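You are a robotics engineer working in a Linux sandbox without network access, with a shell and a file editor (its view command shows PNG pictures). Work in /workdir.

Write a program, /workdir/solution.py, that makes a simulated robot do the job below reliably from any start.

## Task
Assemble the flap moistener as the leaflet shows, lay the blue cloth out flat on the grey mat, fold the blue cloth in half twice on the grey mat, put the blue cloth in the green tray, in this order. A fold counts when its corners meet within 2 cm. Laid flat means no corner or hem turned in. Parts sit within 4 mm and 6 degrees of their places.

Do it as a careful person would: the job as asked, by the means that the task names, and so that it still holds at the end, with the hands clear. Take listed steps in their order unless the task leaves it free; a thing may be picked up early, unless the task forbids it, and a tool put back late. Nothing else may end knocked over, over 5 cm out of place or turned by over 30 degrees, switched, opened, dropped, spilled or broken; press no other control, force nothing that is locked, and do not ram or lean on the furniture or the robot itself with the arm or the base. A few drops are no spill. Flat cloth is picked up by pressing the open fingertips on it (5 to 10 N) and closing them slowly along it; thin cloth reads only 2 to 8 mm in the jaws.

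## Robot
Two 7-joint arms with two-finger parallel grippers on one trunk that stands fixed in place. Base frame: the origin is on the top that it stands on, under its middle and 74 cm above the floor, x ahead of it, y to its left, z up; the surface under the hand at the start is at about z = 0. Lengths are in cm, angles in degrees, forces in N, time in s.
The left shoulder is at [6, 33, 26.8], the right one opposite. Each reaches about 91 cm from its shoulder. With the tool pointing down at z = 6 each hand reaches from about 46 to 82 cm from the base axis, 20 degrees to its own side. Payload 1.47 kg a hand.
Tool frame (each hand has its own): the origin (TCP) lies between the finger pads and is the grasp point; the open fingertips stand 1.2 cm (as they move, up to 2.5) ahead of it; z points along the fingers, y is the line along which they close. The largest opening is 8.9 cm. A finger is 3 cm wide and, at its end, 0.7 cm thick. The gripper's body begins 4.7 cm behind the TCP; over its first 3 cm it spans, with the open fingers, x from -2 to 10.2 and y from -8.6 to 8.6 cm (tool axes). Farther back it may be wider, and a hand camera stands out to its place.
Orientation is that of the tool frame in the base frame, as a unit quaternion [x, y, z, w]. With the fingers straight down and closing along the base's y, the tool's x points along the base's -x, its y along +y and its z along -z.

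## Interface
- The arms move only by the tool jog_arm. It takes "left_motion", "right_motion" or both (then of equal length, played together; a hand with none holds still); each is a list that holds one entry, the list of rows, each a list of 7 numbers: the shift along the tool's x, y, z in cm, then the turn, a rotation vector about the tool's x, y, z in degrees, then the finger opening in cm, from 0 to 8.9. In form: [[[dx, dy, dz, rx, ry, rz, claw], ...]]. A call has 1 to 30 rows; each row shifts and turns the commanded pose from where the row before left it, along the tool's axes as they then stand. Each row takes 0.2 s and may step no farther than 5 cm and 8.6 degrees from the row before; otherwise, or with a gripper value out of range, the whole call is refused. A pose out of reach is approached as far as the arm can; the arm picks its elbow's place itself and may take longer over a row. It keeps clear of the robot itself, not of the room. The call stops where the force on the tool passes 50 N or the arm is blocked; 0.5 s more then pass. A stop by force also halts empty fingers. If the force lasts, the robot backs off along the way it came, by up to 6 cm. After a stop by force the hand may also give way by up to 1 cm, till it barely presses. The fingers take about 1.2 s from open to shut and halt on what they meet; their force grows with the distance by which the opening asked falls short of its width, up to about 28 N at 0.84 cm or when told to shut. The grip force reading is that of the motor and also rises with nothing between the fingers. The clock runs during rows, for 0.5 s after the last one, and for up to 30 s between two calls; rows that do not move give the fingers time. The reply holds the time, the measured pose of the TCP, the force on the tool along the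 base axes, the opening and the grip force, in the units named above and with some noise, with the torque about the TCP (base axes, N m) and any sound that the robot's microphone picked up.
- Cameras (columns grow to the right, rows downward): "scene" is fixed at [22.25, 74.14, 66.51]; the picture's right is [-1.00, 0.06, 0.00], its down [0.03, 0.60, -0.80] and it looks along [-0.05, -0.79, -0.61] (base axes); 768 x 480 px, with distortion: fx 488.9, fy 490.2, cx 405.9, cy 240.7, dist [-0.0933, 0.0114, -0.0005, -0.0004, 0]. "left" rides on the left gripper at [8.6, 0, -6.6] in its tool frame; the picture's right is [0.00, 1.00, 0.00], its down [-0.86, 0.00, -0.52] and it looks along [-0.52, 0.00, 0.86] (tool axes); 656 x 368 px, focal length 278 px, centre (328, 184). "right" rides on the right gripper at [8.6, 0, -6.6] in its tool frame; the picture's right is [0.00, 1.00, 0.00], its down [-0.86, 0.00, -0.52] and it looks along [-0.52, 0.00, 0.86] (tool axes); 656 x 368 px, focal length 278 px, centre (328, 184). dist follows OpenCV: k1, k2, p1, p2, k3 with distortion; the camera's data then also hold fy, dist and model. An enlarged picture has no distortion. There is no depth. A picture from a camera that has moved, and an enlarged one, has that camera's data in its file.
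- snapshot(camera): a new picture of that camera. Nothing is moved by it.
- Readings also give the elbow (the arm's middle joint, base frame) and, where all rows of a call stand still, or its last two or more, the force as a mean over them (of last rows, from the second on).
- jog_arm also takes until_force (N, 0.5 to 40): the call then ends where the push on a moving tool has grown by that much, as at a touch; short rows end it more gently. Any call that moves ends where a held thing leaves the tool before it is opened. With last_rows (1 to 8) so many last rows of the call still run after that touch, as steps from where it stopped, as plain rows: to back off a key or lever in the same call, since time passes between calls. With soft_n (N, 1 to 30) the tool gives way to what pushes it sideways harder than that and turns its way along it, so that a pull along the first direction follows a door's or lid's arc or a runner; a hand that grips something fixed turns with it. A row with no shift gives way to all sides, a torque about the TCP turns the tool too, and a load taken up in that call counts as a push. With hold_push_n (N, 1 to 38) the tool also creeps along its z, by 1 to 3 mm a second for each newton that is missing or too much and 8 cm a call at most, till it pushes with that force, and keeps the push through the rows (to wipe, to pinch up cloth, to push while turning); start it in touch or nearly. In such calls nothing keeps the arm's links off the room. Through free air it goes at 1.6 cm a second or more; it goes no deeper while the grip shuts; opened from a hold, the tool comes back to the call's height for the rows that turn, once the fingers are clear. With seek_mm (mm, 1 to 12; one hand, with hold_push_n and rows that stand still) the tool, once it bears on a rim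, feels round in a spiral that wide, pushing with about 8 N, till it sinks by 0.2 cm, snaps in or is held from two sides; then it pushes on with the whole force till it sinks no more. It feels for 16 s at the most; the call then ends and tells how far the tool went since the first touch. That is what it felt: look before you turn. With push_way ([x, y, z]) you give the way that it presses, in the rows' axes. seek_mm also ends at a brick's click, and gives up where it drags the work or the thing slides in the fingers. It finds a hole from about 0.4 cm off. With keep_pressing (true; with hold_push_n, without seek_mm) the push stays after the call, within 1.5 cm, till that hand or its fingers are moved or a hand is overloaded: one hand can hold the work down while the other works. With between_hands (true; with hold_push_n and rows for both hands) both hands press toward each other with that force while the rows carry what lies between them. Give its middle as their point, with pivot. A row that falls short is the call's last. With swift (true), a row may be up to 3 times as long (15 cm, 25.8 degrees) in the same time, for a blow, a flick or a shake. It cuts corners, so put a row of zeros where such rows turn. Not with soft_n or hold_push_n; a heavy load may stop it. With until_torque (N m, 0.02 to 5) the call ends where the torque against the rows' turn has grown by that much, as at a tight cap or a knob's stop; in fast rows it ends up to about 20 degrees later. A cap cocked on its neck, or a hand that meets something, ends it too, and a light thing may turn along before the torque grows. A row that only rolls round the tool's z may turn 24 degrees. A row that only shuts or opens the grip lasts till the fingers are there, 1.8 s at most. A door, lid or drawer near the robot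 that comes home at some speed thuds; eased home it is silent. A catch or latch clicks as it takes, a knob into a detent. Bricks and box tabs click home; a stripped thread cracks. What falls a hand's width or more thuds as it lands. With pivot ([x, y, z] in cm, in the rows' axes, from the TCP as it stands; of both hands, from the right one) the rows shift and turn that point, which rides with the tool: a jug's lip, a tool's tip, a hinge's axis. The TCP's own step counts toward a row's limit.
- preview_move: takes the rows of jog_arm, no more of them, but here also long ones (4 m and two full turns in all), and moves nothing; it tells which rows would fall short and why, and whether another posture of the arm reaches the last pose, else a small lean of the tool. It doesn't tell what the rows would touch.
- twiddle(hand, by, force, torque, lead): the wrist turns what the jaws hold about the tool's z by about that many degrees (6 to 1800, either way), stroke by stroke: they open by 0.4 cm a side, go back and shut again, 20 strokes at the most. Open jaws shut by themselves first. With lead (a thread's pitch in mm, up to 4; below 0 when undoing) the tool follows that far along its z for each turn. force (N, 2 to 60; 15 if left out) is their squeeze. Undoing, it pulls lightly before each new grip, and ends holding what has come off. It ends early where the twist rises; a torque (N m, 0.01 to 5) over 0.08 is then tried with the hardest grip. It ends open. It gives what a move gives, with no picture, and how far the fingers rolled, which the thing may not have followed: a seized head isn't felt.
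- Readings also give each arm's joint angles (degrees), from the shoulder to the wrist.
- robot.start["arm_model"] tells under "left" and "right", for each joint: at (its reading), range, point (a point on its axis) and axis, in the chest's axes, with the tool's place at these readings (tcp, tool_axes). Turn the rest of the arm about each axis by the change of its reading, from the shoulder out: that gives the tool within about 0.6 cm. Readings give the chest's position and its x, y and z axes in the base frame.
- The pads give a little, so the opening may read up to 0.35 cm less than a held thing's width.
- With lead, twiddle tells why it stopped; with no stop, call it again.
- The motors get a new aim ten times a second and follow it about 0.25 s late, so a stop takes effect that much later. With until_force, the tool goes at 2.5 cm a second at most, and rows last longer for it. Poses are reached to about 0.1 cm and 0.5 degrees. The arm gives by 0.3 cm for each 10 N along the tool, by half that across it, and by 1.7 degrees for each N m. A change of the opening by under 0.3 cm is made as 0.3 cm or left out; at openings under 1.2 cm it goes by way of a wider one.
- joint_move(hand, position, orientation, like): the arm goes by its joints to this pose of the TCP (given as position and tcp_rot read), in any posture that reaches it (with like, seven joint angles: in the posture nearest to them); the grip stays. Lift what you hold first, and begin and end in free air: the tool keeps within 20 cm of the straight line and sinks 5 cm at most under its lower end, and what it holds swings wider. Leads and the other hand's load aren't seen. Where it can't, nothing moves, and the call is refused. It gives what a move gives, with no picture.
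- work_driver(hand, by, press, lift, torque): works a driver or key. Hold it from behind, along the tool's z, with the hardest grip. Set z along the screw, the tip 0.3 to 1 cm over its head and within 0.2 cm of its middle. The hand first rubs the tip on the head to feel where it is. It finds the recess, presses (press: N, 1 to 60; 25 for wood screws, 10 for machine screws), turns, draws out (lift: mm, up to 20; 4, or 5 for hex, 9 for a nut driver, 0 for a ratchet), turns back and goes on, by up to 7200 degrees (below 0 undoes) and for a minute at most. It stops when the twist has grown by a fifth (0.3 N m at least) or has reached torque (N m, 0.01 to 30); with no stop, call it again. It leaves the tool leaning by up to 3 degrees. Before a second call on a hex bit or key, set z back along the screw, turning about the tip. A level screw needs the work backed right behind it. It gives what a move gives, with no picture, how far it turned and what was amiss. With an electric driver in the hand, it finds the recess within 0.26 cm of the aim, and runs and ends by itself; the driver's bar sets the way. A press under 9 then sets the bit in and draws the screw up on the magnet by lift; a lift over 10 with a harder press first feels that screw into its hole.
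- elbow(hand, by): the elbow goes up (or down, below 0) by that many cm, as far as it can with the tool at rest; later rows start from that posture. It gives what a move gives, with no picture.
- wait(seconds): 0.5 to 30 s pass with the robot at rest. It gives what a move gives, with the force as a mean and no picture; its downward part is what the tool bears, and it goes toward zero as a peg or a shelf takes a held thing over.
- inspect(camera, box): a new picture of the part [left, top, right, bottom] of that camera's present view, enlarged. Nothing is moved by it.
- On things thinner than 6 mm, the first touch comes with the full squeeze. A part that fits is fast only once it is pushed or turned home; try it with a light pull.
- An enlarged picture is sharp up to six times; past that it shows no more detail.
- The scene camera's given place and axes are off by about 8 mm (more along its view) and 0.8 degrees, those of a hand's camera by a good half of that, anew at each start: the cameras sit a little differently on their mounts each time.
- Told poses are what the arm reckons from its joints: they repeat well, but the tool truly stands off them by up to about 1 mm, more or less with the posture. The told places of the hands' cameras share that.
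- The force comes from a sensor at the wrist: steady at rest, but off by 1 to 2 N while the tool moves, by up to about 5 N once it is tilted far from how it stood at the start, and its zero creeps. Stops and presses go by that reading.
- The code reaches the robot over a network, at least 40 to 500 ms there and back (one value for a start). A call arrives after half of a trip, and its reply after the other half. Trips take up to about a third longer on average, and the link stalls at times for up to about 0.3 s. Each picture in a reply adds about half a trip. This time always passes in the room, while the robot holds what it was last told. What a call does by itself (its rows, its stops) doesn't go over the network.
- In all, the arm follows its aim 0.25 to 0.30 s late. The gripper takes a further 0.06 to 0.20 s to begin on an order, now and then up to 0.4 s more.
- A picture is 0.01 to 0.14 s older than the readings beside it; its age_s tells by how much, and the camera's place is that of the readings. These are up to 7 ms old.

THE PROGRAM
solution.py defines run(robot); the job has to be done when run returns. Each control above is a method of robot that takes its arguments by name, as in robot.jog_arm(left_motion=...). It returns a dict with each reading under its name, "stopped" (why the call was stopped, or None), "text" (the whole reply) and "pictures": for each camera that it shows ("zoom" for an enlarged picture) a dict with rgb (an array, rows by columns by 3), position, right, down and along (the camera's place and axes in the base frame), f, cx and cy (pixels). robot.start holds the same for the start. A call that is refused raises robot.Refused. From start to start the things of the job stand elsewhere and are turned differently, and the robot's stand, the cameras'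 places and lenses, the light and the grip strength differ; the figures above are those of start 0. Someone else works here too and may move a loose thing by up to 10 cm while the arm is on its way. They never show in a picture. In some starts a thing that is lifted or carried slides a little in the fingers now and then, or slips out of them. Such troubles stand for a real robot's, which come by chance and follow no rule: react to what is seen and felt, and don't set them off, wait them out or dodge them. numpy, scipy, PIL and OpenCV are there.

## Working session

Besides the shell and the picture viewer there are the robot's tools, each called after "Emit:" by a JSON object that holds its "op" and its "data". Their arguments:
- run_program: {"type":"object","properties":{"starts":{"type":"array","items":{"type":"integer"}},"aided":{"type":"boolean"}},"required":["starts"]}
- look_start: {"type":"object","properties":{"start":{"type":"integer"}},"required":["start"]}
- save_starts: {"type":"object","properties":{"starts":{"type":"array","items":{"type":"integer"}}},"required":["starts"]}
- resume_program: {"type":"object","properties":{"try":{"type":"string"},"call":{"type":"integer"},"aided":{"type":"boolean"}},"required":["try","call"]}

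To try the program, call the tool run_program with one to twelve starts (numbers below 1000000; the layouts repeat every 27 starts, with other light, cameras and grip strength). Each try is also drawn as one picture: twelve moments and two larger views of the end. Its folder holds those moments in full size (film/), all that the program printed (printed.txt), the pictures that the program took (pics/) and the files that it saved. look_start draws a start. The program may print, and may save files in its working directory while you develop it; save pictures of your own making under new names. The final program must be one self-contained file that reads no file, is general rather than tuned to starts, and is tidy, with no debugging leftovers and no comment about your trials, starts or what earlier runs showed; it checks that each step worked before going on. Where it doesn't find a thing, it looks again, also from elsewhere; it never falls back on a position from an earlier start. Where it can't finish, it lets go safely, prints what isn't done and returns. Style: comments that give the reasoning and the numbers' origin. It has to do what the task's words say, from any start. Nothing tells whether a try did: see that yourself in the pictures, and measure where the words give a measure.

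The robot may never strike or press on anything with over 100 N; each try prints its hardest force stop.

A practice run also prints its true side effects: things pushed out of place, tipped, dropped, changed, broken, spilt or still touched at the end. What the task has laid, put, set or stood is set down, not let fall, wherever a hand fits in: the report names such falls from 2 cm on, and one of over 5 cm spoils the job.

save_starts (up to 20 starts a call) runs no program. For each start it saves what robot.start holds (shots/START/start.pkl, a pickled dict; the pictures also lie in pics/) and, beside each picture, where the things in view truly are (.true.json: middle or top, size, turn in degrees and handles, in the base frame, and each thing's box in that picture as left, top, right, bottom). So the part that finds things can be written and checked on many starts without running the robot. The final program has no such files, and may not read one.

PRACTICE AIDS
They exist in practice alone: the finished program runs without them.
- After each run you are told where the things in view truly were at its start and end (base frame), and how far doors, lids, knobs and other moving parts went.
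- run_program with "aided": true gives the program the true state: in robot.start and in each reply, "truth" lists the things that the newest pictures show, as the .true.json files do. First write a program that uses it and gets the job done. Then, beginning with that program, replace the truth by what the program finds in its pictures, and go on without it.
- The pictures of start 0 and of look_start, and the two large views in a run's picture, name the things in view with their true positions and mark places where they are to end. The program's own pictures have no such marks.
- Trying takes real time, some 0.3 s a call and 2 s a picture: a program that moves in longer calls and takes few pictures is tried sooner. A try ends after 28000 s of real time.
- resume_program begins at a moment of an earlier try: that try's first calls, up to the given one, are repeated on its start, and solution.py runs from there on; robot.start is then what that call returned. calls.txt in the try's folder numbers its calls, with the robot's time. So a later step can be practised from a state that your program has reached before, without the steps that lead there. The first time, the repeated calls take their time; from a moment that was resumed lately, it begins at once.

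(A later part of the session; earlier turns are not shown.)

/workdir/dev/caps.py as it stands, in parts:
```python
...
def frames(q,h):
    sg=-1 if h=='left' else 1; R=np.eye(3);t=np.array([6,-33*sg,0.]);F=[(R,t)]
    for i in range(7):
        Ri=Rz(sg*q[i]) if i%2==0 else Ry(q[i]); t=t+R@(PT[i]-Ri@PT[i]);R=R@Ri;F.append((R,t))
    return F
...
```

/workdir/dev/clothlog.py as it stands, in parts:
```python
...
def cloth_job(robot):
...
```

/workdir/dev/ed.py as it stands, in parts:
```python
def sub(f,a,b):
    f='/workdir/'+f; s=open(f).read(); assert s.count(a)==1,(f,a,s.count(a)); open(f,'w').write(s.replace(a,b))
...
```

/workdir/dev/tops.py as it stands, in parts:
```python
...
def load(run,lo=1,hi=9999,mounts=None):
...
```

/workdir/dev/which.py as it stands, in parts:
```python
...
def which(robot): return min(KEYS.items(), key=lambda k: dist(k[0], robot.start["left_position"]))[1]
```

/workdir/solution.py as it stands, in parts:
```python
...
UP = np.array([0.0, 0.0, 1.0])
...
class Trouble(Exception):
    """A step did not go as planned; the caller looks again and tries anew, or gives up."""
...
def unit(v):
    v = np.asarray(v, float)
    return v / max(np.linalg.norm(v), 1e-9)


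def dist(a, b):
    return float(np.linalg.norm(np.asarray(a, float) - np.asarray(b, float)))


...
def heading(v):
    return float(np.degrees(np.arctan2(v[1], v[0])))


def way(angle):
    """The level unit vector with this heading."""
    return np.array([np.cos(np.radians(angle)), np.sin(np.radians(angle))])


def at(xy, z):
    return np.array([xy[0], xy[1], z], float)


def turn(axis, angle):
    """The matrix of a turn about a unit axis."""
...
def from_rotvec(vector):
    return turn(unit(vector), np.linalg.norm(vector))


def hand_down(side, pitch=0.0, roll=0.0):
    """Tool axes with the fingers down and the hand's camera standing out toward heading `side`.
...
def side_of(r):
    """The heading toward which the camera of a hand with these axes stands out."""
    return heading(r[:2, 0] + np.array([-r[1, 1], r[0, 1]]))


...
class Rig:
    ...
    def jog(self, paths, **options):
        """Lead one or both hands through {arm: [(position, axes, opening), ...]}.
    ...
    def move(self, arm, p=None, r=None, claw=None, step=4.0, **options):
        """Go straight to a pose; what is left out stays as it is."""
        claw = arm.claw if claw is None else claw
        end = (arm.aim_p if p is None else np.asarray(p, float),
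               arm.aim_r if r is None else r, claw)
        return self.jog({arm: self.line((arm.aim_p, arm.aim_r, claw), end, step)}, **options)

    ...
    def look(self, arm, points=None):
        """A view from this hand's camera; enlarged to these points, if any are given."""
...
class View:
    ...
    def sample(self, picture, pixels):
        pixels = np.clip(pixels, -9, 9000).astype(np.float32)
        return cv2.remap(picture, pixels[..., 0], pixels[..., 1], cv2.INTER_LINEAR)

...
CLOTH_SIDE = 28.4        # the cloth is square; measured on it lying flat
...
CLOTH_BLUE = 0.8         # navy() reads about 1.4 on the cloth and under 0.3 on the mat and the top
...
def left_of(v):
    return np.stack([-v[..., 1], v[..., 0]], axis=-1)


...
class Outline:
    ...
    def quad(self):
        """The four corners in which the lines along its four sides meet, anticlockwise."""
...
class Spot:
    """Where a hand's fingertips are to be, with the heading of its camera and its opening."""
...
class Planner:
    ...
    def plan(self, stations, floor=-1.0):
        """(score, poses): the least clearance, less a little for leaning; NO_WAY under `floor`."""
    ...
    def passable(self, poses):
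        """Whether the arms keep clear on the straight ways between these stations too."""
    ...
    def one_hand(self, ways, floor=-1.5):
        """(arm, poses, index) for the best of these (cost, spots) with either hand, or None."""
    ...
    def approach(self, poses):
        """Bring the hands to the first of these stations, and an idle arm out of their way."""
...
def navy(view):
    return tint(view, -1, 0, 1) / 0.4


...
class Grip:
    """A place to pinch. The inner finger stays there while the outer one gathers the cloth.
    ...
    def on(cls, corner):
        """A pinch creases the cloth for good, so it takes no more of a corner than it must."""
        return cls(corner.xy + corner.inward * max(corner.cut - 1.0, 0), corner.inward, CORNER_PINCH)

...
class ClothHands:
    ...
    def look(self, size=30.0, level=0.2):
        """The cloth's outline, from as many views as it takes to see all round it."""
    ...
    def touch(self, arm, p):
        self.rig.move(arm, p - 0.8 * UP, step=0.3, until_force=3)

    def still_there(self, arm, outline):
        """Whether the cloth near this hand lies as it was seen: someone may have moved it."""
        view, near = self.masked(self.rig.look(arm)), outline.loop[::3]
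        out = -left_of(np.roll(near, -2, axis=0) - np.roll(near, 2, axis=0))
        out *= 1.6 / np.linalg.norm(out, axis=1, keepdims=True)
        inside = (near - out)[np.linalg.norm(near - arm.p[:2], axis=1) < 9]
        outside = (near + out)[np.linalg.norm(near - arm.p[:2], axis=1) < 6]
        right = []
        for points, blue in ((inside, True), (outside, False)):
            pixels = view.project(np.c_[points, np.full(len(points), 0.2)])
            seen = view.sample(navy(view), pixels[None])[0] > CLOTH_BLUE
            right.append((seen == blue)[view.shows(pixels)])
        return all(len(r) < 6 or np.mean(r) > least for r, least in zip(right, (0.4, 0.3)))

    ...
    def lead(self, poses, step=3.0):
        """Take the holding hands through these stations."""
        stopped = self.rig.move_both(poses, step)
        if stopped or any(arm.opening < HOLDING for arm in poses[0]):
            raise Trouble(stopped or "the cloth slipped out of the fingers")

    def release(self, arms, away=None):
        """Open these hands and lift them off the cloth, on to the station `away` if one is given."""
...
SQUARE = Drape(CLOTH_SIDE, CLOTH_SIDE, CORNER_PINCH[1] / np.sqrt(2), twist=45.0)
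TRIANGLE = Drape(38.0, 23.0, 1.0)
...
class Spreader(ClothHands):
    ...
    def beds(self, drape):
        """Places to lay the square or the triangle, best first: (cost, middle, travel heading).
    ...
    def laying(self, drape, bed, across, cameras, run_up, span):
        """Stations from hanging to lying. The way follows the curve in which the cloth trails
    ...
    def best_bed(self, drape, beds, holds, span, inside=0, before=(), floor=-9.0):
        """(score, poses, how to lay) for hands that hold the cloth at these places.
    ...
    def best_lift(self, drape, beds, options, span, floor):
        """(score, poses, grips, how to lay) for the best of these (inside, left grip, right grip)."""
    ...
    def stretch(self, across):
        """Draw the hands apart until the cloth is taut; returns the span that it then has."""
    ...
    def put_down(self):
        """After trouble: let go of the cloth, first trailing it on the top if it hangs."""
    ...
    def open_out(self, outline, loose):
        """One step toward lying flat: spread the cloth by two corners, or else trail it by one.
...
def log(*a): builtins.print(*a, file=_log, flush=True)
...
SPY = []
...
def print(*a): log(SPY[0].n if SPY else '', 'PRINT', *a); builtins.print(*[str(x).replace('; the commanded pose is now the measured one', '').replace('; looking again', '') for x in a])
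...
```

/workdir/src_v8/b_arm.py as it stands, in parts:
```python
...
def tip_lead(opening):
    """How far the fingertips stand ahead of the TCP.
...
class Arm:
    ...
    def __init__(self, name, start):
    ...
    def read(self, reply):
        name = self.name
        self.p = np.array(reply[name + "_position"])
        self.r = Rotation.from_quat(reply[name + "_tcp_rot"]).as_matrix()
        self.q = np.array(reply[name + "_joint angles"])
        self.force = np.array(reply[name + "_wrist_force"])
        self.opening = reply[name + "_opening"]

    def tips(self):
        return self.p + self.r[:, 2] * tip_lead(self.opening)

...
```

```bash
cd /workdir/dev
python3 - <<'EOF'
import pickle
t={s:round(pickle.load(open(f'/workdir/shots/{s}/start.pkl','rb'))['left_position'][1]+pickle.load(open(f'/workdir/shots/{s}/start.pkl','rb'))['right_position'][0],1) for s in range(29)}
open('/workdir/dev/which_start.py','w').write("STARTS = %r\ndef which(robot): return min(STARTS, key=lambda s: abs(STARTS[s][0] - robot.start['left_position'][1]) + abs(STARTS[s][1] - robot.start['right_position'][0]) + abs(STARTS[s][2] - robot.start['right_position'][1]))\n"%{s:(lambda r:(r['left_position'][1],r['right_position'][0],r['right_position'][1]))(pickle.load(open(f'/workdir/shots/{s}/start.pkl','rb'))) for s in range(29)})
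EOF
python3 - <<'EOF'
from ed import *
sub(J,"""            seen = view.sample(navy(view), pixels[None])[0] > CLOTH_BLUE
""","""            # Seen from so low, the cloth shines and is only half as blue.
            seen = view.sample(navy(view), pixels[None])[0] > CLOTH_BLUE / 2
""")
EOF
cat > exp30.py <<'EOF'
V = {}
def ears(job, o, tag):
    K = np.array(SPY[0].T['blue cloth']['own_corners']); st = []
    for j in range(4):
        q = min(o.quad(), key=lambda q: dist(q, K[j, :2])); cut, i, z = -o.depth(q), (K[j, :2] - q) @ unit(o.centre - q), K[j, 2]
        kind = 'ok' if cut < 1.05 and i < 1.6 else 'under' if z < 0.2 and i > 2.2 else 'up' if z >= 0.2 and i > cut + 0.4 else 'pleat'
        st.append((kind, q, cut, i, z, K[j]))
    log(SPY[0].n, 'EARS', tag, 'A%.2f' % (o.area / CLOTH_SIDE ** 2), *['%d%s:%s %.1f/%.1f/%.1f' % (j, 'H' if any(dist(s[1], h) < 9 for h in job.held) else '', s[0], *s[2:5]) for j, s in enumerate(st)])
    return st
def about_inner(p, r, opening, inward, frames):
    """r is the level hand; frames are (opening, lean), lean > 0 raises the outer finger."""
    sign = np.sign(r[:2, 1] @ inward)
    def to_inner(gap): return np.array([0, sign * (gap + 0.7) / 2, tip_lead(gap)])
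    def axes(lean): return turn(at(left_of(inward), 0), lean) @ r
    inner = p + axes(frames[0][1]) @ to_inner(opening)
    return [(inner - axes(lean) @ to_inner(gap), axes(lean), gap) for gap, lean in frames]
def ramp(a, b, la, lb):
    n = max(int(abs(a - b) / 0.5), 1)
    return list(zip(np.linspace(a, b, n + 1)[1:], np.linspace(la, lb, n + 1)[1:]))
TOPPLE = [(6.7, 9)] * 2 + ramp(6.7, 1.5, 9, 11) + [(1.5, 5)] * 2 + ramp(1.5, 6.0, 5, -0.5) + [(6.0, -0.5)] * 5
def dwell(depth): return [(1.3, 3)] * 2 + ramp(1.3, depth - 1.1, 3, 1.5) + [(depth - 1.1, -1)] * 18
class Job(Folder):
    held = []
    def work(self, arm, place, inward, r, frames, hover=2.5):
        gap, lean = frames[0]; rl = turn(at(left_of(inward), 0), lean) @ r; sign = np.sign(r[:2, 1] @ inward)
        p = at(place, 0) - rl @ np.array([0, sign * gap / 2, tip_lead(gap)])
        self.rig.move(arm, p + hover * UP, rl, gap); self.rig.move(arm, arm.aim_p); self.touch(arm, p)
        self.rig.jog({arm: about_inner(arm.aim_p, r, gap, inward, frames)}, hold_push_n=4)
    def treat(self, corner, inward, frames, depth=6.5):
        place = corner + inward * depth
        found = self.planner.one_hand([(0, [Spot(place - inward * g / 2, z, side, g) for g, z in ((frames[0][0], 7), (frames[0][0], 0), (6.5, 0), (6.5, 7))]) for side in (heading(inward) + 90, heading(inward) - 90)])
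        if found is None: return False
        arm, poses, _ = found; self.planner.approach(poses)
        self.work(arm, place, inward, poses[1][arm][1], frames); self.rig.look(arm); log(SPY[0].n, '  held', Kc().tolist()); self.release([arm], poses[-1]); return True
    def pinch(self, grips, poses, outline):
        super().pinch(grips, poses, outline)
        for arm, g in grips.items(): arm.inner = np.sign(arm.r[:2, 1] @ g.inward)
    def iron(self, arms):
        rig = self.rig; self.held = [a.tips()[:2] for a in arms]
        for arm in arms:
            inward = unit(arm.aim_r[:2, 1] * arm.inner); h = arm.tips()[:2]; r = hand_down(side_of(arm.aim_r))
            if abs(arm.aim_r[2, 2]) < 0.99: r = from_rotvec(np.degrees(np.cross(arm.aim_r[:, 2], -UP))) @ arm.aim_r; log('  leaning', arm.aim_r[:, 2])
            if V['v'] == 'A':
                rig.move(arm, claw=3.0); rig.move(arm, arm.aim_p + 2.5 * UP)
                self.work(arm, h + inward * 3.2, inward, r, TOPPLE)
            else:
                p = at(h + inward * 1.2, 0) - r[:, 2] * tip_lead(0)
                rig.move(arm, p + 0.7 * UP, r, step=0.7); self.touch(arm, p); rig.look(arm)
                wide = 4.2 if V['v'] == 'B' or len(arms) < 2 else 4.2 + 1.3 * (V['v'] == 'C')
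                rig.jog({arm: about_inner(arm.aim_p, r, 0, inward, [(0, 0)] * 2 + ramp(0, wide, 0, 0) + [(wide, 0)] * 3)}, hold_push_n=4)
                rig.look(arm)
            rig.move(arm, arm.aim_p + 2.5 * UP)
    def lay(self, poses, bed):
        if V['v'] != 'A': poses[-1] = {a: (p + 1.5 * UP, r, c) for a, (p, r, c) in poses[-1].items()}
        self.lead(poses, 2.0); self.centre = bed[1]; self.iron(self.arms); self.release(self.arms, poses[-3])
    def lay_trail(self, arm, poses):
        if V['v'] != 'A': poses[-1] = {a: (p + 1.2 * UP, r, c) for a, (p, r, c) in poses[-1].items()}
        self.lead(poses, 3.5); self.head = arm.tips()[:2]; self.centre = (self.head + poses[-5][arm][0][:2]) / 2
        self.iron([arm]); self.release([arm], poses[-3])
    def spread(self, outline, first, last, drape, turn_over=False):
        keep, ends = -3.0 if turn_over else 1.5 * (drape is SQUARE), (Grip.on(first), Grip.on(last))
        if V['v'] == 'C' and drape is SQUARE:
            ends = []
            for c, other in ((first, last), (last, first)):
                along, across = sorted(c.ways, key=lambda w: -w @ (other.xy - c.xy))
                ends.append(Grip(c.xy + across * 1.6, along, (4.2, 4.8)))
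        _, poses, grips, how = self.best_lift(drape, self.beds(drape), [(keep, *ends[::-1]), (-keep, *ends)], drape.width - V['less'], -9.0)
        if poses is None: return False
        self.pinch(grips, poses, outline); self.lead(poses[2:5], 4.0); span = self.stretch(how[2])
        poses = self.planner.plan(self.laying(*how, span), -3.0)[1]
        held = SQUARE if span < CLOTH_SIDE + 4.2 - V['less'] else TRIANGLE
        if poses is None or held is not drape or not self.planner.passable(poses):
            holds = {arm: (arm.tips(), side_of(arm.r)) for arm in self.arms}
            _, poses, how = self.best_bed(held, self.beds(held), holds, span)
            if poses is None: raise Trouble("the hands have no room to lay the cloth")
        self.lay(poses, how[1]); log(SPY[0].n, 'spread', round(held.width), turn_over, True); return True
def run(robot):
    s = which(robot); V['v'] = VAR[s]; V['less'] = 4.2 if V['v'] == 'A' else 7.0; log('CLOTH BEGINS', V)
    if V['v'] != 'A':
        Grip.on = classmethod(lambda cls, c: cls(c.xy + c.inward * max(c.cut - 1.7, 0), c.inward, (3.4, 5.0)))
        SQUARE.__init__(CLOTH_SIDE, CLOTH_SIDE, *((3.5, 45.0) if V['v'] == 'B' else (1.6, 0.0)))
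    rig, job, tray = cloth_job(robot); job.__class__ = Job; job.home = job.mat[:2] + (4, 0); n = 0
    while SPY[0].n < 270:
        try:
            o = job.look(34)
            if o.area / CLOTH_SIDE ** 2 < 0.88: job.open_out(o, np.zeros(2)); continue
            st = ears(job, o, 'laid'); did = False
            for j, (kind, q, cut, i, z, k) in enumerate(st):
                if kind in ('up', 'pleat'):
                    depth = max(6.5, 2 * cut + 2.5) if kind == 'up' else 6.5
                    did |= job.treat(q, unit(o.centre - q), dwell(depth) if kind == 'up' else TOPPLE, depth)
            if did: o = job.look(34); st = ears(job, o, 'cured')
            under = [s[1] for s in st if s[0] == 'under']; n += 1
            hems = sorted(o.hems()[:4], key=lambda h: -sum(dist(c.xy, u) < 4 for c in h[1:] for u in under) * 50 + (h[1].xy + h[2].xy) @ way(90 * n) / 10)
            if not any(job.spread(o, a, b, SQUARE, bool(under)) for _, a, b in hems): job.open_out(o, np.zeros(2))
        except Trouble as t:
            print('cloth:', t); job.put_down()
def Kc(): return np.array(SPY[0].T['blue cloth']['own_corners'])
VAR = dict(zip((1, 5, 7, 10, 11, 13, 14, 15, 16, 19, 21, 23), 'ABCABCABCABC'))
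EOF
./build.sh dev/clothlog.py dev/which_start.py dev/exp30.py dev/tail.py; grep -n "def tip_lead" -A5 ../src/*.py; grep -n "def hand_down" -A8 ../src/*.py; grep -n "def tips" -A4 ../src/b_arm.py; cd ..; python3 - <<'EOF'
import os; os.chdir('/tmp'); exec(open('/workdir/solution.py').read())
r=hand_down(90); inw=np.array([1.,0]); 
for p,rr,g in about_inner(np.array([0,0,2.]),r,6.7,inw,[(6.7,9),(1.5,11),(6,0)]):
    s=np.sign(rr[:2,1]@inw); print(p+rr@[0,s*g/2,tip_lead(g)], p+rr@[0,-s*g/2,tip_lead(g)])
EOF
```

```text
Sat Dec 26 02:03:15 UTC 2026
../src/b_arm.py:39:def tip_lead(opening):
../src/b_arm.py-40-    """How far the fingertips stand ahead of the TCP.
../src/b_arm.py-41-
../src/b_arm.py-42-    The fingers ride on 5.5 cm links: 1.2 cm when open, 2.5 cm at most, as touching the top
../src/b_arm.py-43-    confirms.
../src/b_arm.py-44-    """
../src/a_head.py:72:def hand_down(side, pitch=0.0, roll=0.0):
../src/a_head.py-73-    """Tool axes with the fingers down and the hand's camera standing out toward heading `side`.
../src/a_head.py-74-
../src/a_head.py-75-    A positive pitch swings the fingertips toward the camera's side, a positive roll swings
../src/a_head.py-76-    them toward the tool's -y.
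../src/a_head.py-77-    """
../src/a_head.py-78-    flip = np.diag([1.0, -1.0, -1.0])
../src/a_head.py-79-    return turn(UP, side) @ flip @ turn((0, 1, 0), pitch) @ turn((1, 0, 0), roll)
../src/a_head.py-80-
113:    def tips(self):
114-        return self.p + self.r[:, 2] * tip_lead(self.opening)
115-
116-    def frame_round(self, points):
117-        """The box of the camera's picture, in its own proportions, that holds these points."""
[ 3.01 -0.   -0.42] [-3.61  0.    0.63]
[ 3.01 -0.   -0.41] [ 1.54 -0.   -0.12]
[ 3.   -0.   -0.48] [-3.    0.   -0.48]
```

Emit:
{"op": "run_program", "data": {"starts": [1,5,7,10,11,13,14,15,16,19,21,23], "aided": true}}

```text
start 1: the program ran to its end; ended at 673 s after 289 calls; force stops 0; side effects: none; picture: runs/072_start1/film.png
truly, at the start (base frame, cm): moistener foot middle [19.8, -6.2, 0.8], turned -89.0 degrees; blue well middle [42.1, -23.9, 2.6], turned -5.0 degrees; felt wick middle [42.5, -6.4, 0.9], turned 162.0 degrees; white roller middle [27.7, -20.9, 2.2], turned -4.0 degrees; steel collar middle [14.1, -21.6, 0.6], turned -102.0 degrees; blue cloth middle [25.2, 21.4, 2.3], its own corners [[20.6, 22.4, 0.1], [25.5, 10.9, 0.2], [22.1, 20.7, 4.4], [19.8, 28.8, 0.1]], 22% lying open; grey mat top [28.3, 19.0, 0.0], turned -90.0 degrees; green tray top [26.7, -42.4, 0.4], turned -93.0 degrees; roller chock middle [27.9, -20.9, 0.6], turned -94.0 degrees; moistener leaflet middle [62.1, -18.4, 13.3], turned -82.0 degrees; green tray middle [26.7, -42.4, 1.1], turned -93.0 degrees
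truly, at the end (base frame, cm): moistener foot middle [19.8, -6.2, 0.8], turned -89.0 degrees; blue well middle [42.1, -23.9, 2.6], turned -5.0 degrees; felt wick middle [42.5, -6.4, 0.9], turned 162.0 degrees; white roller middle [27.7, -20.9, 2.2], turned -4.0 degrees; steel collar middle [14.1, -21.6, 0.6], turned -102.0 degrees; blue cloth middle [39.7, 21.9, 0.3], its own corners [[31.7, 35.7, 0.1], [25.5, 8.4, 0.6], [53.5, 7.3, 0.7], [50.1, 32.3, 1.2]], 90% lying open; grey mat top [28.3, 19.0, 0.0], turned -90.0 degrees; green tray top [26.7, -42.4, 0.4], turned -93.0 degrees; folded yellow t-shirt middle [30.6, 53.8, 3.0], turned -89.0 degrees; yellow t-shirt middle [28.8, 54.4, 5.2], its own corners (two of the hem, then the upper outer ends) [[38.5, 57.5, 4.9], [38.2, 51.0, 5.5], [31.6, 48.8, 5.0], [31.0, 60.0, 5.0]], the middle of its top edge [38.7, 54.5, 4.7], 28% lying open; moistener leaflet middle [62.1, -18.4, 13.3], turned -82.0 degrees; roller chock middle [27.9, -20.9, 0.6], turned -94.0 degrees
cloth: the cloth does not come taut
cloth: the right arm cannot reach its aim

start 5: the program ran to its end; ended at 568 s after 281 calls; force stops 0; side effects: none; picture: runs/072_start5/film.png
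truly, at the start (base frame, cm): moistener foot middle [26.2, -7.3, 0.8], turned -179.0 degrees; blue well middle [2.9, -14.0, 2.6], turned 49.0 degrees; felt wick middle [38.6, -19.2, 0.9], turned -36.0 degrees; white roller middle [18.2, -21.0, 2.2], turned 0.0 degrees; steel collar middle [40.1, -7.5, 0.6], turned -83.0 degrees; blue cloth middle [28.6, 22.8, 2.3], its own corners [[25.7, 25.3, 0.1], [28.1, 12.7, 0.9], [26.0, 23.3, 5.3], [24.8, 31.8, 0.1]], 22% lying open; grey mat top [28.3, 19.0, 0.0], turned -90.0 degrees; green tray top [28.0, -43.8, 0.4], turned -89.0 degrees; moistener leaflet middle [58.1, -16.3, 13.3], turned -89.0 degrees; roller chock middle [18.3, -21.0, 0.6], turned -91.0 degrees; green tray middle [28.0, -43.8, 1.1], turned -89.0 degrees
truly, at the end (base frame, cm): moistener foot middle [26.2, -7.3, 0.8], turned -179.0 degrees; blue well middle [2.9, -14.0, 2.6], turned 49.0 degrees; felt wick middle [38.6, -19.2, 0.9], turned -36.0 degrees; white roller middle [18.2, -21.0, 2.2], turned 0.0 degrees; steel collar middle [40.1, -7.5, 0.6], turned -83.0 degrees; blue cloth middle [31.7, 21.4, 0.9], its own corners [[23.9, 5.2, 0.1], [27.2, 25.4, 0.1], [37.6, 32.8, 2.5], [26.5, 18.3, 1.1]], 40% lying open; grey mat top [28.3, 19.0, 0.0], turned -90.0 degrees; green tray top [28.0, -43.8, 0.4], turned -89.0 degrees; yellow t-shirt middle [28.8, 54.4, 5.2], its own corners (two of the hem, then the upper outer ends) [[38.5, 57.5, 4.9], [38.2, 51.0, 5.5], [31.6, 48.8, 5.0], [31.0, 60.0, 5.0]], the middle of its top edge [38.7, 54.5, 4.7], 28% lying open; folded yellow t-shirt middle [30.6, 53.8, 3.0], turned -89.0 degrees; moistener leaflet middle [58.1, -16.3, 13.3], turned -89.0 degrees; folded yellow t-shirt middle [30.1, 54.2,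 1.0], turned -91.0 degrees; roller chock middle [18.3, -21.0, 0.6], turned -91.0 degrees
cloth: stopped in row 26 (left hand): the held thing left the tool
cloth: the left hand does not catch the cloth
cloth: stopped in row 10 (left hand): the held thing left the tool

start 7: the program ran to its end; ended at 599 s after 289 calls; force stops 0; side effects: none; picture: runs/072_start7/film.png
truly, at the start (base frame, cm): moistener foot middle [15.9, -9.1, 0.8], turned 7.0 degrees; blue well middle [22.3, -25.0, 2.6], turned -87.0 degrees; felt wick middle [14.9, -18.8, 0.9], turned 72.0 degrees; white roller middle [30.6, -25.0, 2.2], turned 1.0 degrees; steel collar middle [36.5, -11.7, 0.6], turned 3.0 degrees; blue cloth middle [29.0, 23.1, 2.5], its own corners [[24.0, 24.8, 0.5], [27.3, 12.5, 0.3], [23.8, 21.7, 5.0], [27.1, 31.2, 0.1]], 20% lying open; green tray top [27.0, -43.2, 0.4], turned -82.0 degrees; moistener leaflet middle [58.3, -12.1, 13.3], turned -83.0 degrees; roller chock middle [30.8, -25.0, 0.6], turned -90.0 degrees; green tray middle [27.0, -43.2, 1.1], turned -82.0 degrees
truly, at the end (base frame, cm): moistener foot middle [15.9, -9.1, 0.8], turned 7.0 degrees; blue well middle [22.3, -25.0, 2.6], turned -87.0 degrees; felt wick middle [14.9, -18.8, 0.9], turned 72.0 degrees; white roller middle [30.7, -25.1, 2.2], turned 0.0 degrees; steel collar middle [36.5, -11.7, 0.6], turned 3.0 degrees; blue cloth middle [35.5, 26.6, 1.0], its own corners [[44.8, 35.1, 0.1], [27.6, 36.0, 0.1], [24.1, 14.2, 2.0], [46.2, 19.2, 1.7]], 53% lying open; grey mat top [28.3, 19.0, 0.0], turned -90.0 degrees; green tray top [27.0, -43.2, 0.4], turned -82.0 degrees; yellow t-shirt middle [28.8, 54.4, 5.2], its own corners (two of the hem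, then the upper outer ends) [[38.5, 57.5, 4.9], [38.2, 51.0, 5.5], [31.6, 48.8, 5.0], [31.0, 60.0, 5.0]], the middle of its top edge [38.7, 54.5, 4.7], 28% lying open; folded yellow t-shirt middle [30.6, 53.8, 3.0], turned -89.0 degrees; moistener leaflet middle [60.3, -11.9, 13.3], turned -87.0 degrees; roller chock middle [30.8, -25.1, 0.6], turned -90.0 degrees

start 10: the program ran to its end; ended at 667 s after 297 calls; force stops 0; side effects: none; picture: runs/072_start10/film.png
truly, at the start (base frame, cm): moistener foot middle [25.0, -9.8, 0.8], turned -98.0 degrees; felt wick middle [13.7, -7.3, 0.9], turned 178.0 degrees; white roller middle [35.8, -23.5, 2.2], turned -15.0 degrees; steel collar middle [37.3, -5.6, 0.6], turned 117.0 degrees; blue cloth middle [34.1, 21.0, 2.4], its own corners [[30.1, 22.6, 0.9], [30.6, 11.4, 0.2], [27.6, 20.2, 3.1], [32.0, 29.0, 0.1]], 20% lying open; grey mat top [28.3, 19.0, 0.0], turned -90.0 degrees; roller chock middle [35.9, -23.5, 0.6], turned -105.0 degrees; moistener leaflet middle [66.6, -17.5, 13.3], turned -91.0 degrees; green tray middle [27.9, -43.5, 1.1], turned -96.0 degrees; light switch rocker middle [77.4, -56.0, 45.3], turned to 7.0 degrees (shut -7.0, open 7.0)
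truly, at the end (base frame, cm): moistener foot middle [25.0, -9.8, 0.8], turned -98.0 degrees; blue well middle [13.6, -22.6, 2.6], turned 20.0 degrees; felt wick middle [13.7, -7.3, 0.9], turned 178.0 degrees; white roller middle [35.8, -23.5, 2.2], turned -15.0 degrees; steel collar middle [37.3, -5.6, 0.6], turned 117.0 degrees; blue cloth middle [39.2, 22.5, 0.1], its own corners [[25.7, 7.3, 0.5], [24.3, 35.7, 0.8], [52.5, 37.3, 0.1], [53.7, 9.9, 0.1]], 99% lying open; grey mat top [28.3, 19.0, 0.0], turned -90.0 degrees; green tray top [27.9, -43.5, 0.4], turned -96.0 degrees; folded yellow t-shirt middle [30.6, 53.8, 3.0], turned -89.0 degrees; yellow t-shirt middle [28.8, 54.4, 5.2], its own corners (two of the hem, then the upper outer ends) [[38.5, 57.5, 4.9], [38.2, 51.0, 5.5], [31.6, 48.9, 5.0], [30.9, 60.0, 5.0]], the middle of its top edge [38.7, 54.5, 4.7], 28% lying open; folded yellow t-shirt middle [30.1, 54.2, 1.0], turned -91.0 degrees; roller chock middle [35.9, -23.5, 0.6], turned -105.0 degrees; moistener leaflet middle [66.6, -17.5, 13.3], turned -91.0 degrees
truly, parts that move: light switch rocker turns from -7 (shut) to 7 (open) degrees: 7 at the start, 7 to 7 on the way, 7 at the end

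start 11: the program ran to its end; ended at 580 s after 282 calls; force stops 0; side effects: none; picture: runs/072_start11/film.png
truly, at the start (base frame, cm): moistener foot middle [23.6, -11.7, 0.8], turned -170.0 degrees; blue well middle [42.4, -24.7, 2.6], turned 147.0 degrees; felt wick middle [7.2, -19.4, 0.9], turned 45.0 degrees; white roller middle [26.8, -24.9, 2.2], turned -5.0 degrees; steel collar middle [38.2, -8.8, 0.6], turned -111.0 degrees; blue cloth middle [24.7, 22.6, 2.1], its own corners [[20.3, 21.7, 0.1], [25.9, 11.3, 0.6], [21.8, 22.0, 4.9], [20.5, 32.9, 0.3]], 27% lying open; grey mat top [28.3, 19.0, 0.0], turned -90.0 degrees; green tray top [31.8, -42.2, 0.4], turned -87.0 degrees; moistener leaflet middle [59.2, -14.8, 13.3], turned -89.0 degrees; roller chock middle [27.0, -24.9, 0.6], turned -96.0 degrees; green tray middle [31.8, -42.2, 1.1], turned -87.0 degrees
truly, at the end (base frame, cm): moistener foot middle [23.6, -11.7, 0.8], turned -170.0 degrees; blue well middle [42.4, -24.7, 2.6], turned 147.0 degrees; felt wick middle [7.2, -19.4, 0.9], turned 45.0 degrees; steel collar middle [38.2, -8.8, 0.6], turned -111.0 degrees; blue cloth middle [37.9, 26.3, 0.3], its own corners [[53.2, 13.9, 0.4], [48.6, 38.3, 0.1], [22.2, 38.4, 0.7], [27.3, 13.6, 0.1]], 93% lying open; grey mat top [28.3, 19.0, 0.0], turned -90.0 degrees; green tray top [31.8, -42.2, 0.4], turned -87.0 degrees; folded yellow t-shirt middle [30.6, 53.8, 3.0], turned -89.0 degrees; yellow t-shirt middle [28.8, 54.4, 5.2], its own corners (two of the hem, then the upper outer ends) [[38.5, 57.5, 4.9], [38.2, 51.0, 5.5], [31.6, 48.8, 5.0], [31.0, 60.0, 5.0]], the middle of its top edge [38.7, 54.5, 4.7], 28% lying open; folded yellow t-shirt middle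 [30.1, 54.2, 1.0], turned -91.0 degrees; moistener leaflet middle [59.2, -14.8, 13.3], turned -89.0 degrees

start 13: the program ran to its end; ended at 645 s after 282 calls; force stops 0; side effects: none; picture: runs/072_start13/film.png
truly, at the start (base frame, cm): moistener foot middle [11.2, -6.9, 0.8], turned -97.0 degrees; blue well middle [21.1, -21.2, 2.6], turned -96.0 degrees; felt wick middle [6.6, -19.4, 0.9], turned 94.0 degrees; white roller middle [28.4, -27.7, 2.2], turned -5.0 degrees; steel collar middle [36.2, -7.3, 0.6], turned 14.0 degrees; blue cloth middle [25.8, 22.7, 2.3], its own corners [[21.4, 24.4, 0.4], [24.5, 12.3, 0.2], [22.0, 21.9, 4.5], [22.3, 32.1, 0.1]], 22% lying open; grey mat top [28.3, 19.0, 0.0], turned -90.0 degrees; green tray top [34.4, -45.7, 0.4], turned -90.0 degrees; green tray middle [34.4, -45.7, 1.1], turned -90.0 degrees; roller chock middle [28.6, -27.7, 0.6], turned -96.0 degrees; moistener leaflet middle [63.9, -14.8, 13.3], turned -88.0 degrees
truly, at the end (base frame, cm): moistener foot middle [11.2, -6.9, 0.8], turned -97.0 degrees; blue well middle [21.1, -21.2, 2.6], turned -96.0 degrees; felt wick middle [6.6, -19.4, 0.9], turned 94.0 degrees; white roller middle [28.4, -27.7, 2.2], turned -5.0 degrees; steel collar middle [36.2, -7.3, 0.6], turned 14.0 degrees; blue cloth middle [22.9, 7.0, 1.7], its own corners [[24.5, 14.7, 2.1], [27.9, 16.9, 0.1], [26.5, -6.1, 0.9], [21.9, 0.6, 0.1]], 34% lying open; grey mat top [28.3, 19.0, 0.0], turned -90.0 degrees; green tray top [34.4, -45.7, 0.4], turned -90.0 degrees; roller chock middle [28.6, -27.7, 0.6], turned -96.0 degrees; moistener leaflet middle [63.9, -14.8, 13.3], turned -88.0 degrees; green tray middle [34.4, -45.7, 1.1], turned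 -90.0 degrees
cloth: the cloth does not come taut
cloth: stopped in row 1 (left hand): the held thing left the tool
cloth: the cloth has been moved

start 14: the program ran to its end; ended at 611 s after 271 calls; force stops 0; side effects: none; picture: runs/072_start14/film.png
truly, at the start (base frame, cm): moistener foot middle [21.6, -11.6, 0.8], turned 76.0 degrees; blue well middle [9.7, -15.9, 2.6], turned -48.0 degrees; felt wick middle [47.6, -2.2, 0.9], turned 162.0 degrees; white roller middle [35.9, -23.3, 2.2], turned 13.0 degrees; steel collar middle [34.4, -10.2, 0.6], turned -97.0 degrees; blue cloth middle [31.3, 22.1, 2.2], its own corners [[26.9, 23.0, 0.2], [28.1, 11.1, 0.2], [27.2, 22.6, 4.8], [26.1, 30.6, 0.1]], 26% lying open; grey mat top [28.3, 19.0, 0.0], turned -90.0 degrees; green tray top [27.9, -44.0, 0.4], turned -93.0 degrees; moistener leaflet middle [63.8, -21.9, 13.3], turned -92.0 degrees; roller chock middle [36.0, -23.2, 0.6], turned -78.0 degrees; green tray middle [27.9, -44.0, 1.1], turned -93.0 degrees; light switch rocker middle [77.3, -56.0, 45.3], turned to 7.0 degrees (shut -7.0, open 7.0)
truly, at the end (base frame, cm): moistener foot middle [21.6, -11.6, 0.8], turned 76.0 degrees; blue well middle [9.7, -15.9, 2.6], turned -48.0 degrees; felt wick middle [47.6, -2.2, 0.9], turned 162.0 degrees; white roller middle [35.9, -23.3, 2.2], turned 13.0 degrees; steel collar middle [34.4, -10.2, 0.6], turned -97.0 degrees; blue cloth middle [40.1, 19.6, 0.2], its own corners [[54.1, 5.9, 1.4], [53.5, 33.7, 0.1], [26.6, 33.3, 0.3], [27.7, 6.6, 1.4]], 98% lying open; green tray top [27.9, -44.0, 0.4], turned -93.0 degrees; folded yellow t-shirt middle [30.6, 53.8, 3.0], turned -89.0 degrees; yellow t-shirt middle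 [28.8, 54.4, 5.2], its own corners (two of the hem, then the upper outer ends) [[38.5, 57.5, 4.9], [38.2, 51.0, 5.5], [31.6, 48.8, 5.0], [31.0, 60.0, 5.0]], the middle of its top edge [38.7, 54.5, 4.7], 28% lying open; folded yellow t-shirt middle [30.1, 54.2, 1.0], turned -91.0 degrees; roller chock middle [36.0, -23.2, 0.6], turned -78.0 degrees; moistener leaflet middle [63.8, -21.9, 13.3], turned -92.0 degrees
truly, parts that move: light switch rocker turns from -7 (shut) to 7 (open) degrees: 7 at the start, 7 to 7 on the way, 7 at the end

start 15: the program ran to its end; ended at 667 s after 287 calls; force stops 0; side effects: none; picture: runs/072_start15/film.png
truly, at the start (base frame, cm): moistener foot middle [16.9, -5.3, 0.8], turned -115.0 degrees; blue well middle [4.6, -11.0, 2.6], turned -70.0 degrees; felt wick middle [44.3, -8.3, 0.9], turned -24.0 degrees; white roller middle [32.4, -24.0, 2.2], turned 16.0 degrees; steel collar middle [33.6, -6.8, 0.6], turned 83.0 degrees; blue cloth middle [25.4, 22.5, 2.5], its own corners [[21.5, 25.0, 0.1], [22.7, 12.0, 0.2], [21.7, 23.0, 3.9], [26.9, 35.5, 0.1]], 24% lying open; grey mat top [28.3, 19.0, 0.0], turned -90.0 degrees; moistener leaflet middle [60.6, -14.5, 13.3], turned -92.0 degrees; roller chock middle [32.5, -23.9, 0.6], turned -75.0 degrees; green tray middle [28.8, -43.8, 1.1], turned -97.0 degrees
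truly, at the end (base frame, cm): moistener foot middle [16.9, -5.3, 0.8], turned -115.0 degrees; blue well middle [4.6, -11.0, 2.6], turned -70.0 degrees; felt wick middle [44.3, -8.3, 0.9], turned -24.0 degrees; white roller middle [32.4, -24.0, 2.2], turned 16.0 degrees; steel collar middle [33.6, -6.8, 0.6], turned 83.0 degrees; blue cloth middle [30.6, 21.2, 0.9], its own corners [[33.7, 34.3, 0.7], [41.8, 23.3, 0.1], [25.0, 4.6, 2.9], [35.4, 18.6, 2.6]], 39% lying open; grey mat top [28.3, 19.0, 0.0], turned -90.0 degrees; green tray top [28.8, -43.8, 0.4], turned -97.0 degrees; moistener leaflet middle [60.6, -14.5, 13.3], turned -92.0 degrees; roller chock middle [32.5, -23.9, 0.6], turned -75.0 degrees; yellow t-shirt middle [28.8, 54.4, 5.2], its own corners (two of the hem, then the upper outer ends) [[38.5, 57.5, 4.9], [38.2, 51.0, 5.5], [31.6, 48.8, 5.0], [31.0, 60.0, 5.0]], the middle of its top edge [38.7, 54.5, 4.7], 28% lying open; folded yellow t-shirt middle [30.6, 53.8, 3.0], turned -89.0 degrees; folded yellow t-shirt middle [30.1, 54.2, 1.0], turned -91.0 degrees
cloth: the cloth does not come taut

start 16: the program ran to its end; ended at 653 s after 300 calls; force stops 0; side effects: none; picture: runs/072_start16/film.png
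truly, at the start (base frame, cm): moistener foot middle [16.3, -11.0, 0.8], turned -131.0 degrees; blue well middle [21.5, -27.7, 2.6], turned -81.0 degrees; felt wick middle [3.3, -21.1, 0.9], turned -158.0 degrees; white roller middle [31.7, -27.0, 2.2], turned 24.0 degrees; steel collar middle [31.3, -8.2, 0.6], turned -19.0 degrees; blue cloth middle [25.3, 23.3, 2.3], its own corners [[20.9, 25.2, 0.1], [23.0, 12.5, 0.2], [19.3, 22.8, 4.5], [23.5, 34.8, 0.1]], 23% lying open; green tray top [32.4, -45.1, 0.4], turned -88.0 degrees; moistener leaflet middle [66.7, -18.4, 13.3], turned -90.0 degrees; roller chock middle [31.8, -26.9, 0.6], turned -67.0 degrees; green tray middle [32.4, -45.1, 1.1], turned -88.0 degrees
truly, at the end (base frame, cm): moistener foot middle [16.3, -11.0, 0.8], turned -131.0 degrees; blue well middle [21.5, -27.7, 2.6], turned -81.0 degrees; felt wick middle [3.3, -21.1, 0.9], turned -158.0 degrees; white roller middle [31.7, -27.0, 2.2], turned 24.0 degrees; steel collar middle [31.3, -8.2, 0.6], turned -19.0 degrees; blue cloth middle [44.6, 23.6, 0.7], its own corners [[35.4, 38.1, 0.4], [31.2, 13.0, 1.6], [57.6, 13.8, 0.2], [54.2, 34.8, 0.1]], 73% lying open; grey mat top [28.3, 19.0, 0.0], turned -90.0 degrees; folded yellow t-shirt middle [30.6, 53.8, 3.0], turned -89.0 degrees; yellow t-shirt middle [28.8, 54.4, 5.2], its own corners (two of the hem, then the upper outer ends) [[38.5, 57.5, 4.9], [38.2, 51.0, 5.5], [31.6, 48.8, 5.0], [31.0, 60.0, 5.0]], the middle of its top edge [38.7, 54.5, 4.7], 28% lying open; folded yellow t-shirt middle [30.1, 54.2, 1.0], turned -91.0 degrees; moistener leaflet middle [66.7, -18.4, 13.3], turned -90.0 degrees; roller chock middle [31.8, -26.9, 0.6], turned -67.0 degrees

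start 19: the program ran to its end; ended at 654 s after 294 calls; force stops 0; side effects: none; picture: runs/072_start19/film.png
truly, at the start (base frame, cm): moistener foot middle [26.6, -10.8, 0.8], turned -168.0 degrees; blue well middle [15.2, -22.6, 2.6], turned -116.0 degrees; felt wick middle [35.9, -24.7, 0.9], turned 96.0 degrees; white roller middle [28.5, -26.7, 2.2], turned 17.0 degrees; steel collar middle [41.6, -7.7, 0.6], turned -32.0 degrees; green tray top [26.9, -45.1, 0.4], turned -90.0 degrees; moistener leaflet middle [65.4, -18.2, 13.3], turned -86.0 degrees; roller chock middle [28.6, -26.6, 0.6], turned -73.0 degrees; green tray middle [26.9, -45.1, 1.1], turned -90.0 degrees
truly, at the end (base frame, cm): moistener foot middle [26.6, -10.8, 0.8], turned -168.0 degrees; blue well middle [15.2, -22.6, 2.6], turned -116.0 degrees; felt wick middle [35.9, -24.7, 0.9], turned 96.0 degrees; white roller middle [28.5, -26.7, 2.2], turned 17.0 degrees; steel collar middle [41.6, -7.7, 0.6], turned -32.0 degrees; blue cloth middle [34.3, 23.5, 0.5], its own corners [[43.3, 40.5, 3.2], [40.1, 15.9, 1.2], [18.8, 12.2, 0.4], [45.2, 16.0, 0.9]], 51% lying open; grey mat top [28.3, 19.0, 0.0], turned -90.0 degrees; green tray top [26.9, -45.1, 0.4], turned -90.0 degrees; folded yellow t-shirt middle [30.6, 53.8, 3.0], turned -89.0 degrees; yellow t-shirt middle [28.8, 54.4, 5.2], its own corners (two of the hem, then the upper outer ends) [[38.5, 57.5, 4.9], [38.2, 51.0, 5.5], [31.6, 48.8, 5.0], [31.0, 60.0, 5.0]], the middle of its top edge [38.7, 54.5, 4.7], 28% lying open; folded yellow t-shirt middle [30.1, 54.2, 1.0], turned -91.0 degrees; roller chock middle [28.6, -26.6, 0.6], turned -73.0 degrees
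cloth: stopped in row 15 (right hand): the held thing left the tool

start 21: the program ran to its end; ended at 618 s after 270 calls; force stops 0; side effects: none; picture: runs/072_start21/film.png
truly, at the start (base frame, cm): moistener foot middle [11.3, -8.0, 0.8], turned -108.0 degrees; blue well middle [19.5, -21.3, 2.6], turned 32.0 degrees; felt wick middle [43.1, -11.3, 0.9], turned 94.0 degrees; white roller middle [32.1, -25.8, 2.2], turned 29.0 degrees; steel collar middle [29.5, -10.0, 0.6], turned -170.0 degrees; blue cloth middle [28.9, 18.6, 2.7], its own corners [[24.4, 19.4, 0.1], [30.7, 7.9, 0.2], [23.3, 17.4, 4.6], [25.7, 30.3, 0.1]], 23% lying open; moistener leaflet middle [62.0, -19.1, 13.3], turned -78.0 degrees; roller chock middle [32.3, -25.8, 0.6], turned -61.0 degrees; green tray middle [28.3, -43.4, 1.1], turned -93.0 degrees
truly, at the end (base frame, cm): moistener foot middle [11.3, -8.0, 0.8], turned -108.0 degrees; blue well middle [19.5, -21.3, 2.6], turned 32.0 degrees; felt wick middle [43.1, -11.3, 0.9], turned 94.0 degrees; white roller middle [32.1, -25.8, 2.2], turned 29.0 degrees; steel collar middle [29.5, -10.0, 0.6], turned -170.0 degrees; blue cloth middle [22.7, 12.8, 1.3], its own corners [[18.4, 1.4, 1.5], [26.9, 14.3, 0.1], [27.9, 20.9, 0.1], [31.1, 20.2, 0.1]], 28% lying open; grey mat top [28.3, 19.0, 0.0], turned -90.0 degrees; green tray top [28.3, -43.4, 0.4], turned -93.0 degrees; roller chock middle [32.3, -25.8, 0.6], turned -61.0 degrees; moistener leaflet middle [62.0, -19.1, 13.3], turned -78.0 degrees; green tray middle [28.3, -43.4, 1.1], turned -93.0 degrees; yellow t-shirt middle [28.8, 54.4, 5.2], its own corners (two of the hem, then the upper outer ends) [[38.5, 57.5, 4.9], [38.2,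 51.0, 5.5], [31.6, 48.9, 5.0], [30.9, 60.0, 5.0]], the middle of its top edge [38.7, 54.5, 4.7], 28% lying open; folded yellow t-shirt middle [30.6, 53.8, 3.0], turned -89.0 degrees; folded yellow t-shirt middle [30.1, 54.2, 1.0], turned -91.0 degrees
cloth: the left hand does not catch the cloth
cloth: the cloth does not come taut
cloth: stopped in row 16 (right hand): the held thing left the tool

start 23: the program ran to its end; ended at 701 s after 289 calls; force stops 0; side effects: none; picture: runs/072_start23/film.png
truly, at the start (base frame, cm): moistener foot middle [16.4, -10.3, 0.8], turned -79.0 degrees; blue well middle [18.7, -26.7, 2.6], turned 178.0 degrees; felt wick middle [28.8, -12.5, 0.9], turned 130.0 degrees; white roller middle [32.9, -23.1, 2.2], turned -3.0 degrees; steel collar middle [40.0, -10.8, 0.6], turned -140.0 degrees; blue cloth middle [27.6, 22.7, 2.5], its own corners [[23.8, 23.4, 1.0], [26.3, 12.1, 0.2], [24.0, 23.7, 5.5], [24.5, 33.7, 0.1]], 24% lying open; grey mat top [28.3, 19.0, 0.0], turned -90.0 degrees; green tray top [31.5, -43.7, 0.4], turned -93.0 degrees; roller chock middle [33.1, -23.1, 0.6], turned -93.0 degrees; moistener leaflet middle [63.1, -15.7, 13.3], turned -80.0 degrees; green tray middle [31.5, -43.7, 1.1], turned -93.0 degrees
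truly, at the end (base frame, cm): moistener foot middle [16.4, -10.3, 0.8], turned -79.0 degrees; blue well middle [18.7, -26.7, 2.6], turned 178.0 degrees; felt wick middle [28.8, -12.5, 0.9], turned 130.0 degrees; white roller middle [32.9, -23.1, 2.2], turned -3.0 degrees; steel collar middle [40.0, -10.8, 0.6], turned -140.0 degrees; blue cloth middle [29.8, 35.0, 1.9], its own corners [[34.1, 41.6, 0.1], [26.3, 36.1, 0.3], [31.7, 37.2, 3.6], [29.0, 34.6, 3.3]], 16% lying open; grey mat top [28.3, 19.0, 0.0], turned -90.0 degrees; green tray top [31.5, -43.7, 0.4], turned -93.0 degrees; moistener leaflet middle [63.1, -15.7, 13.3], turned -80.0 degrees; yellow t-shirt middle [28.8, 54.4, 5.2], its own corners (two of the hem, then the upper outer ends) [[38.5, 57.5, 4.9], [38.2, 51.0, 5.5], [31.6, 48.8, 5.0], [31.0, 60.0, 5.0]], the middle of its top edge [38.7, 54.5, 4.7], 28% lying open; folded yellow t-shirt middle [30.6, 53.8, 3.0], turned -89.0 degrees; roller chock middle [33.1, -23.1, 0.6], turned -93.0 degrees; folded yellow t-shirt middle [30.1, 54.2, 1.0], turned -91.0 degrees
cloth: stopped in row 3 (left hand): the held thing left the tool
cloth: the right arm cannot reach its aim
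cloth: the right arm cannot reach its aim
```

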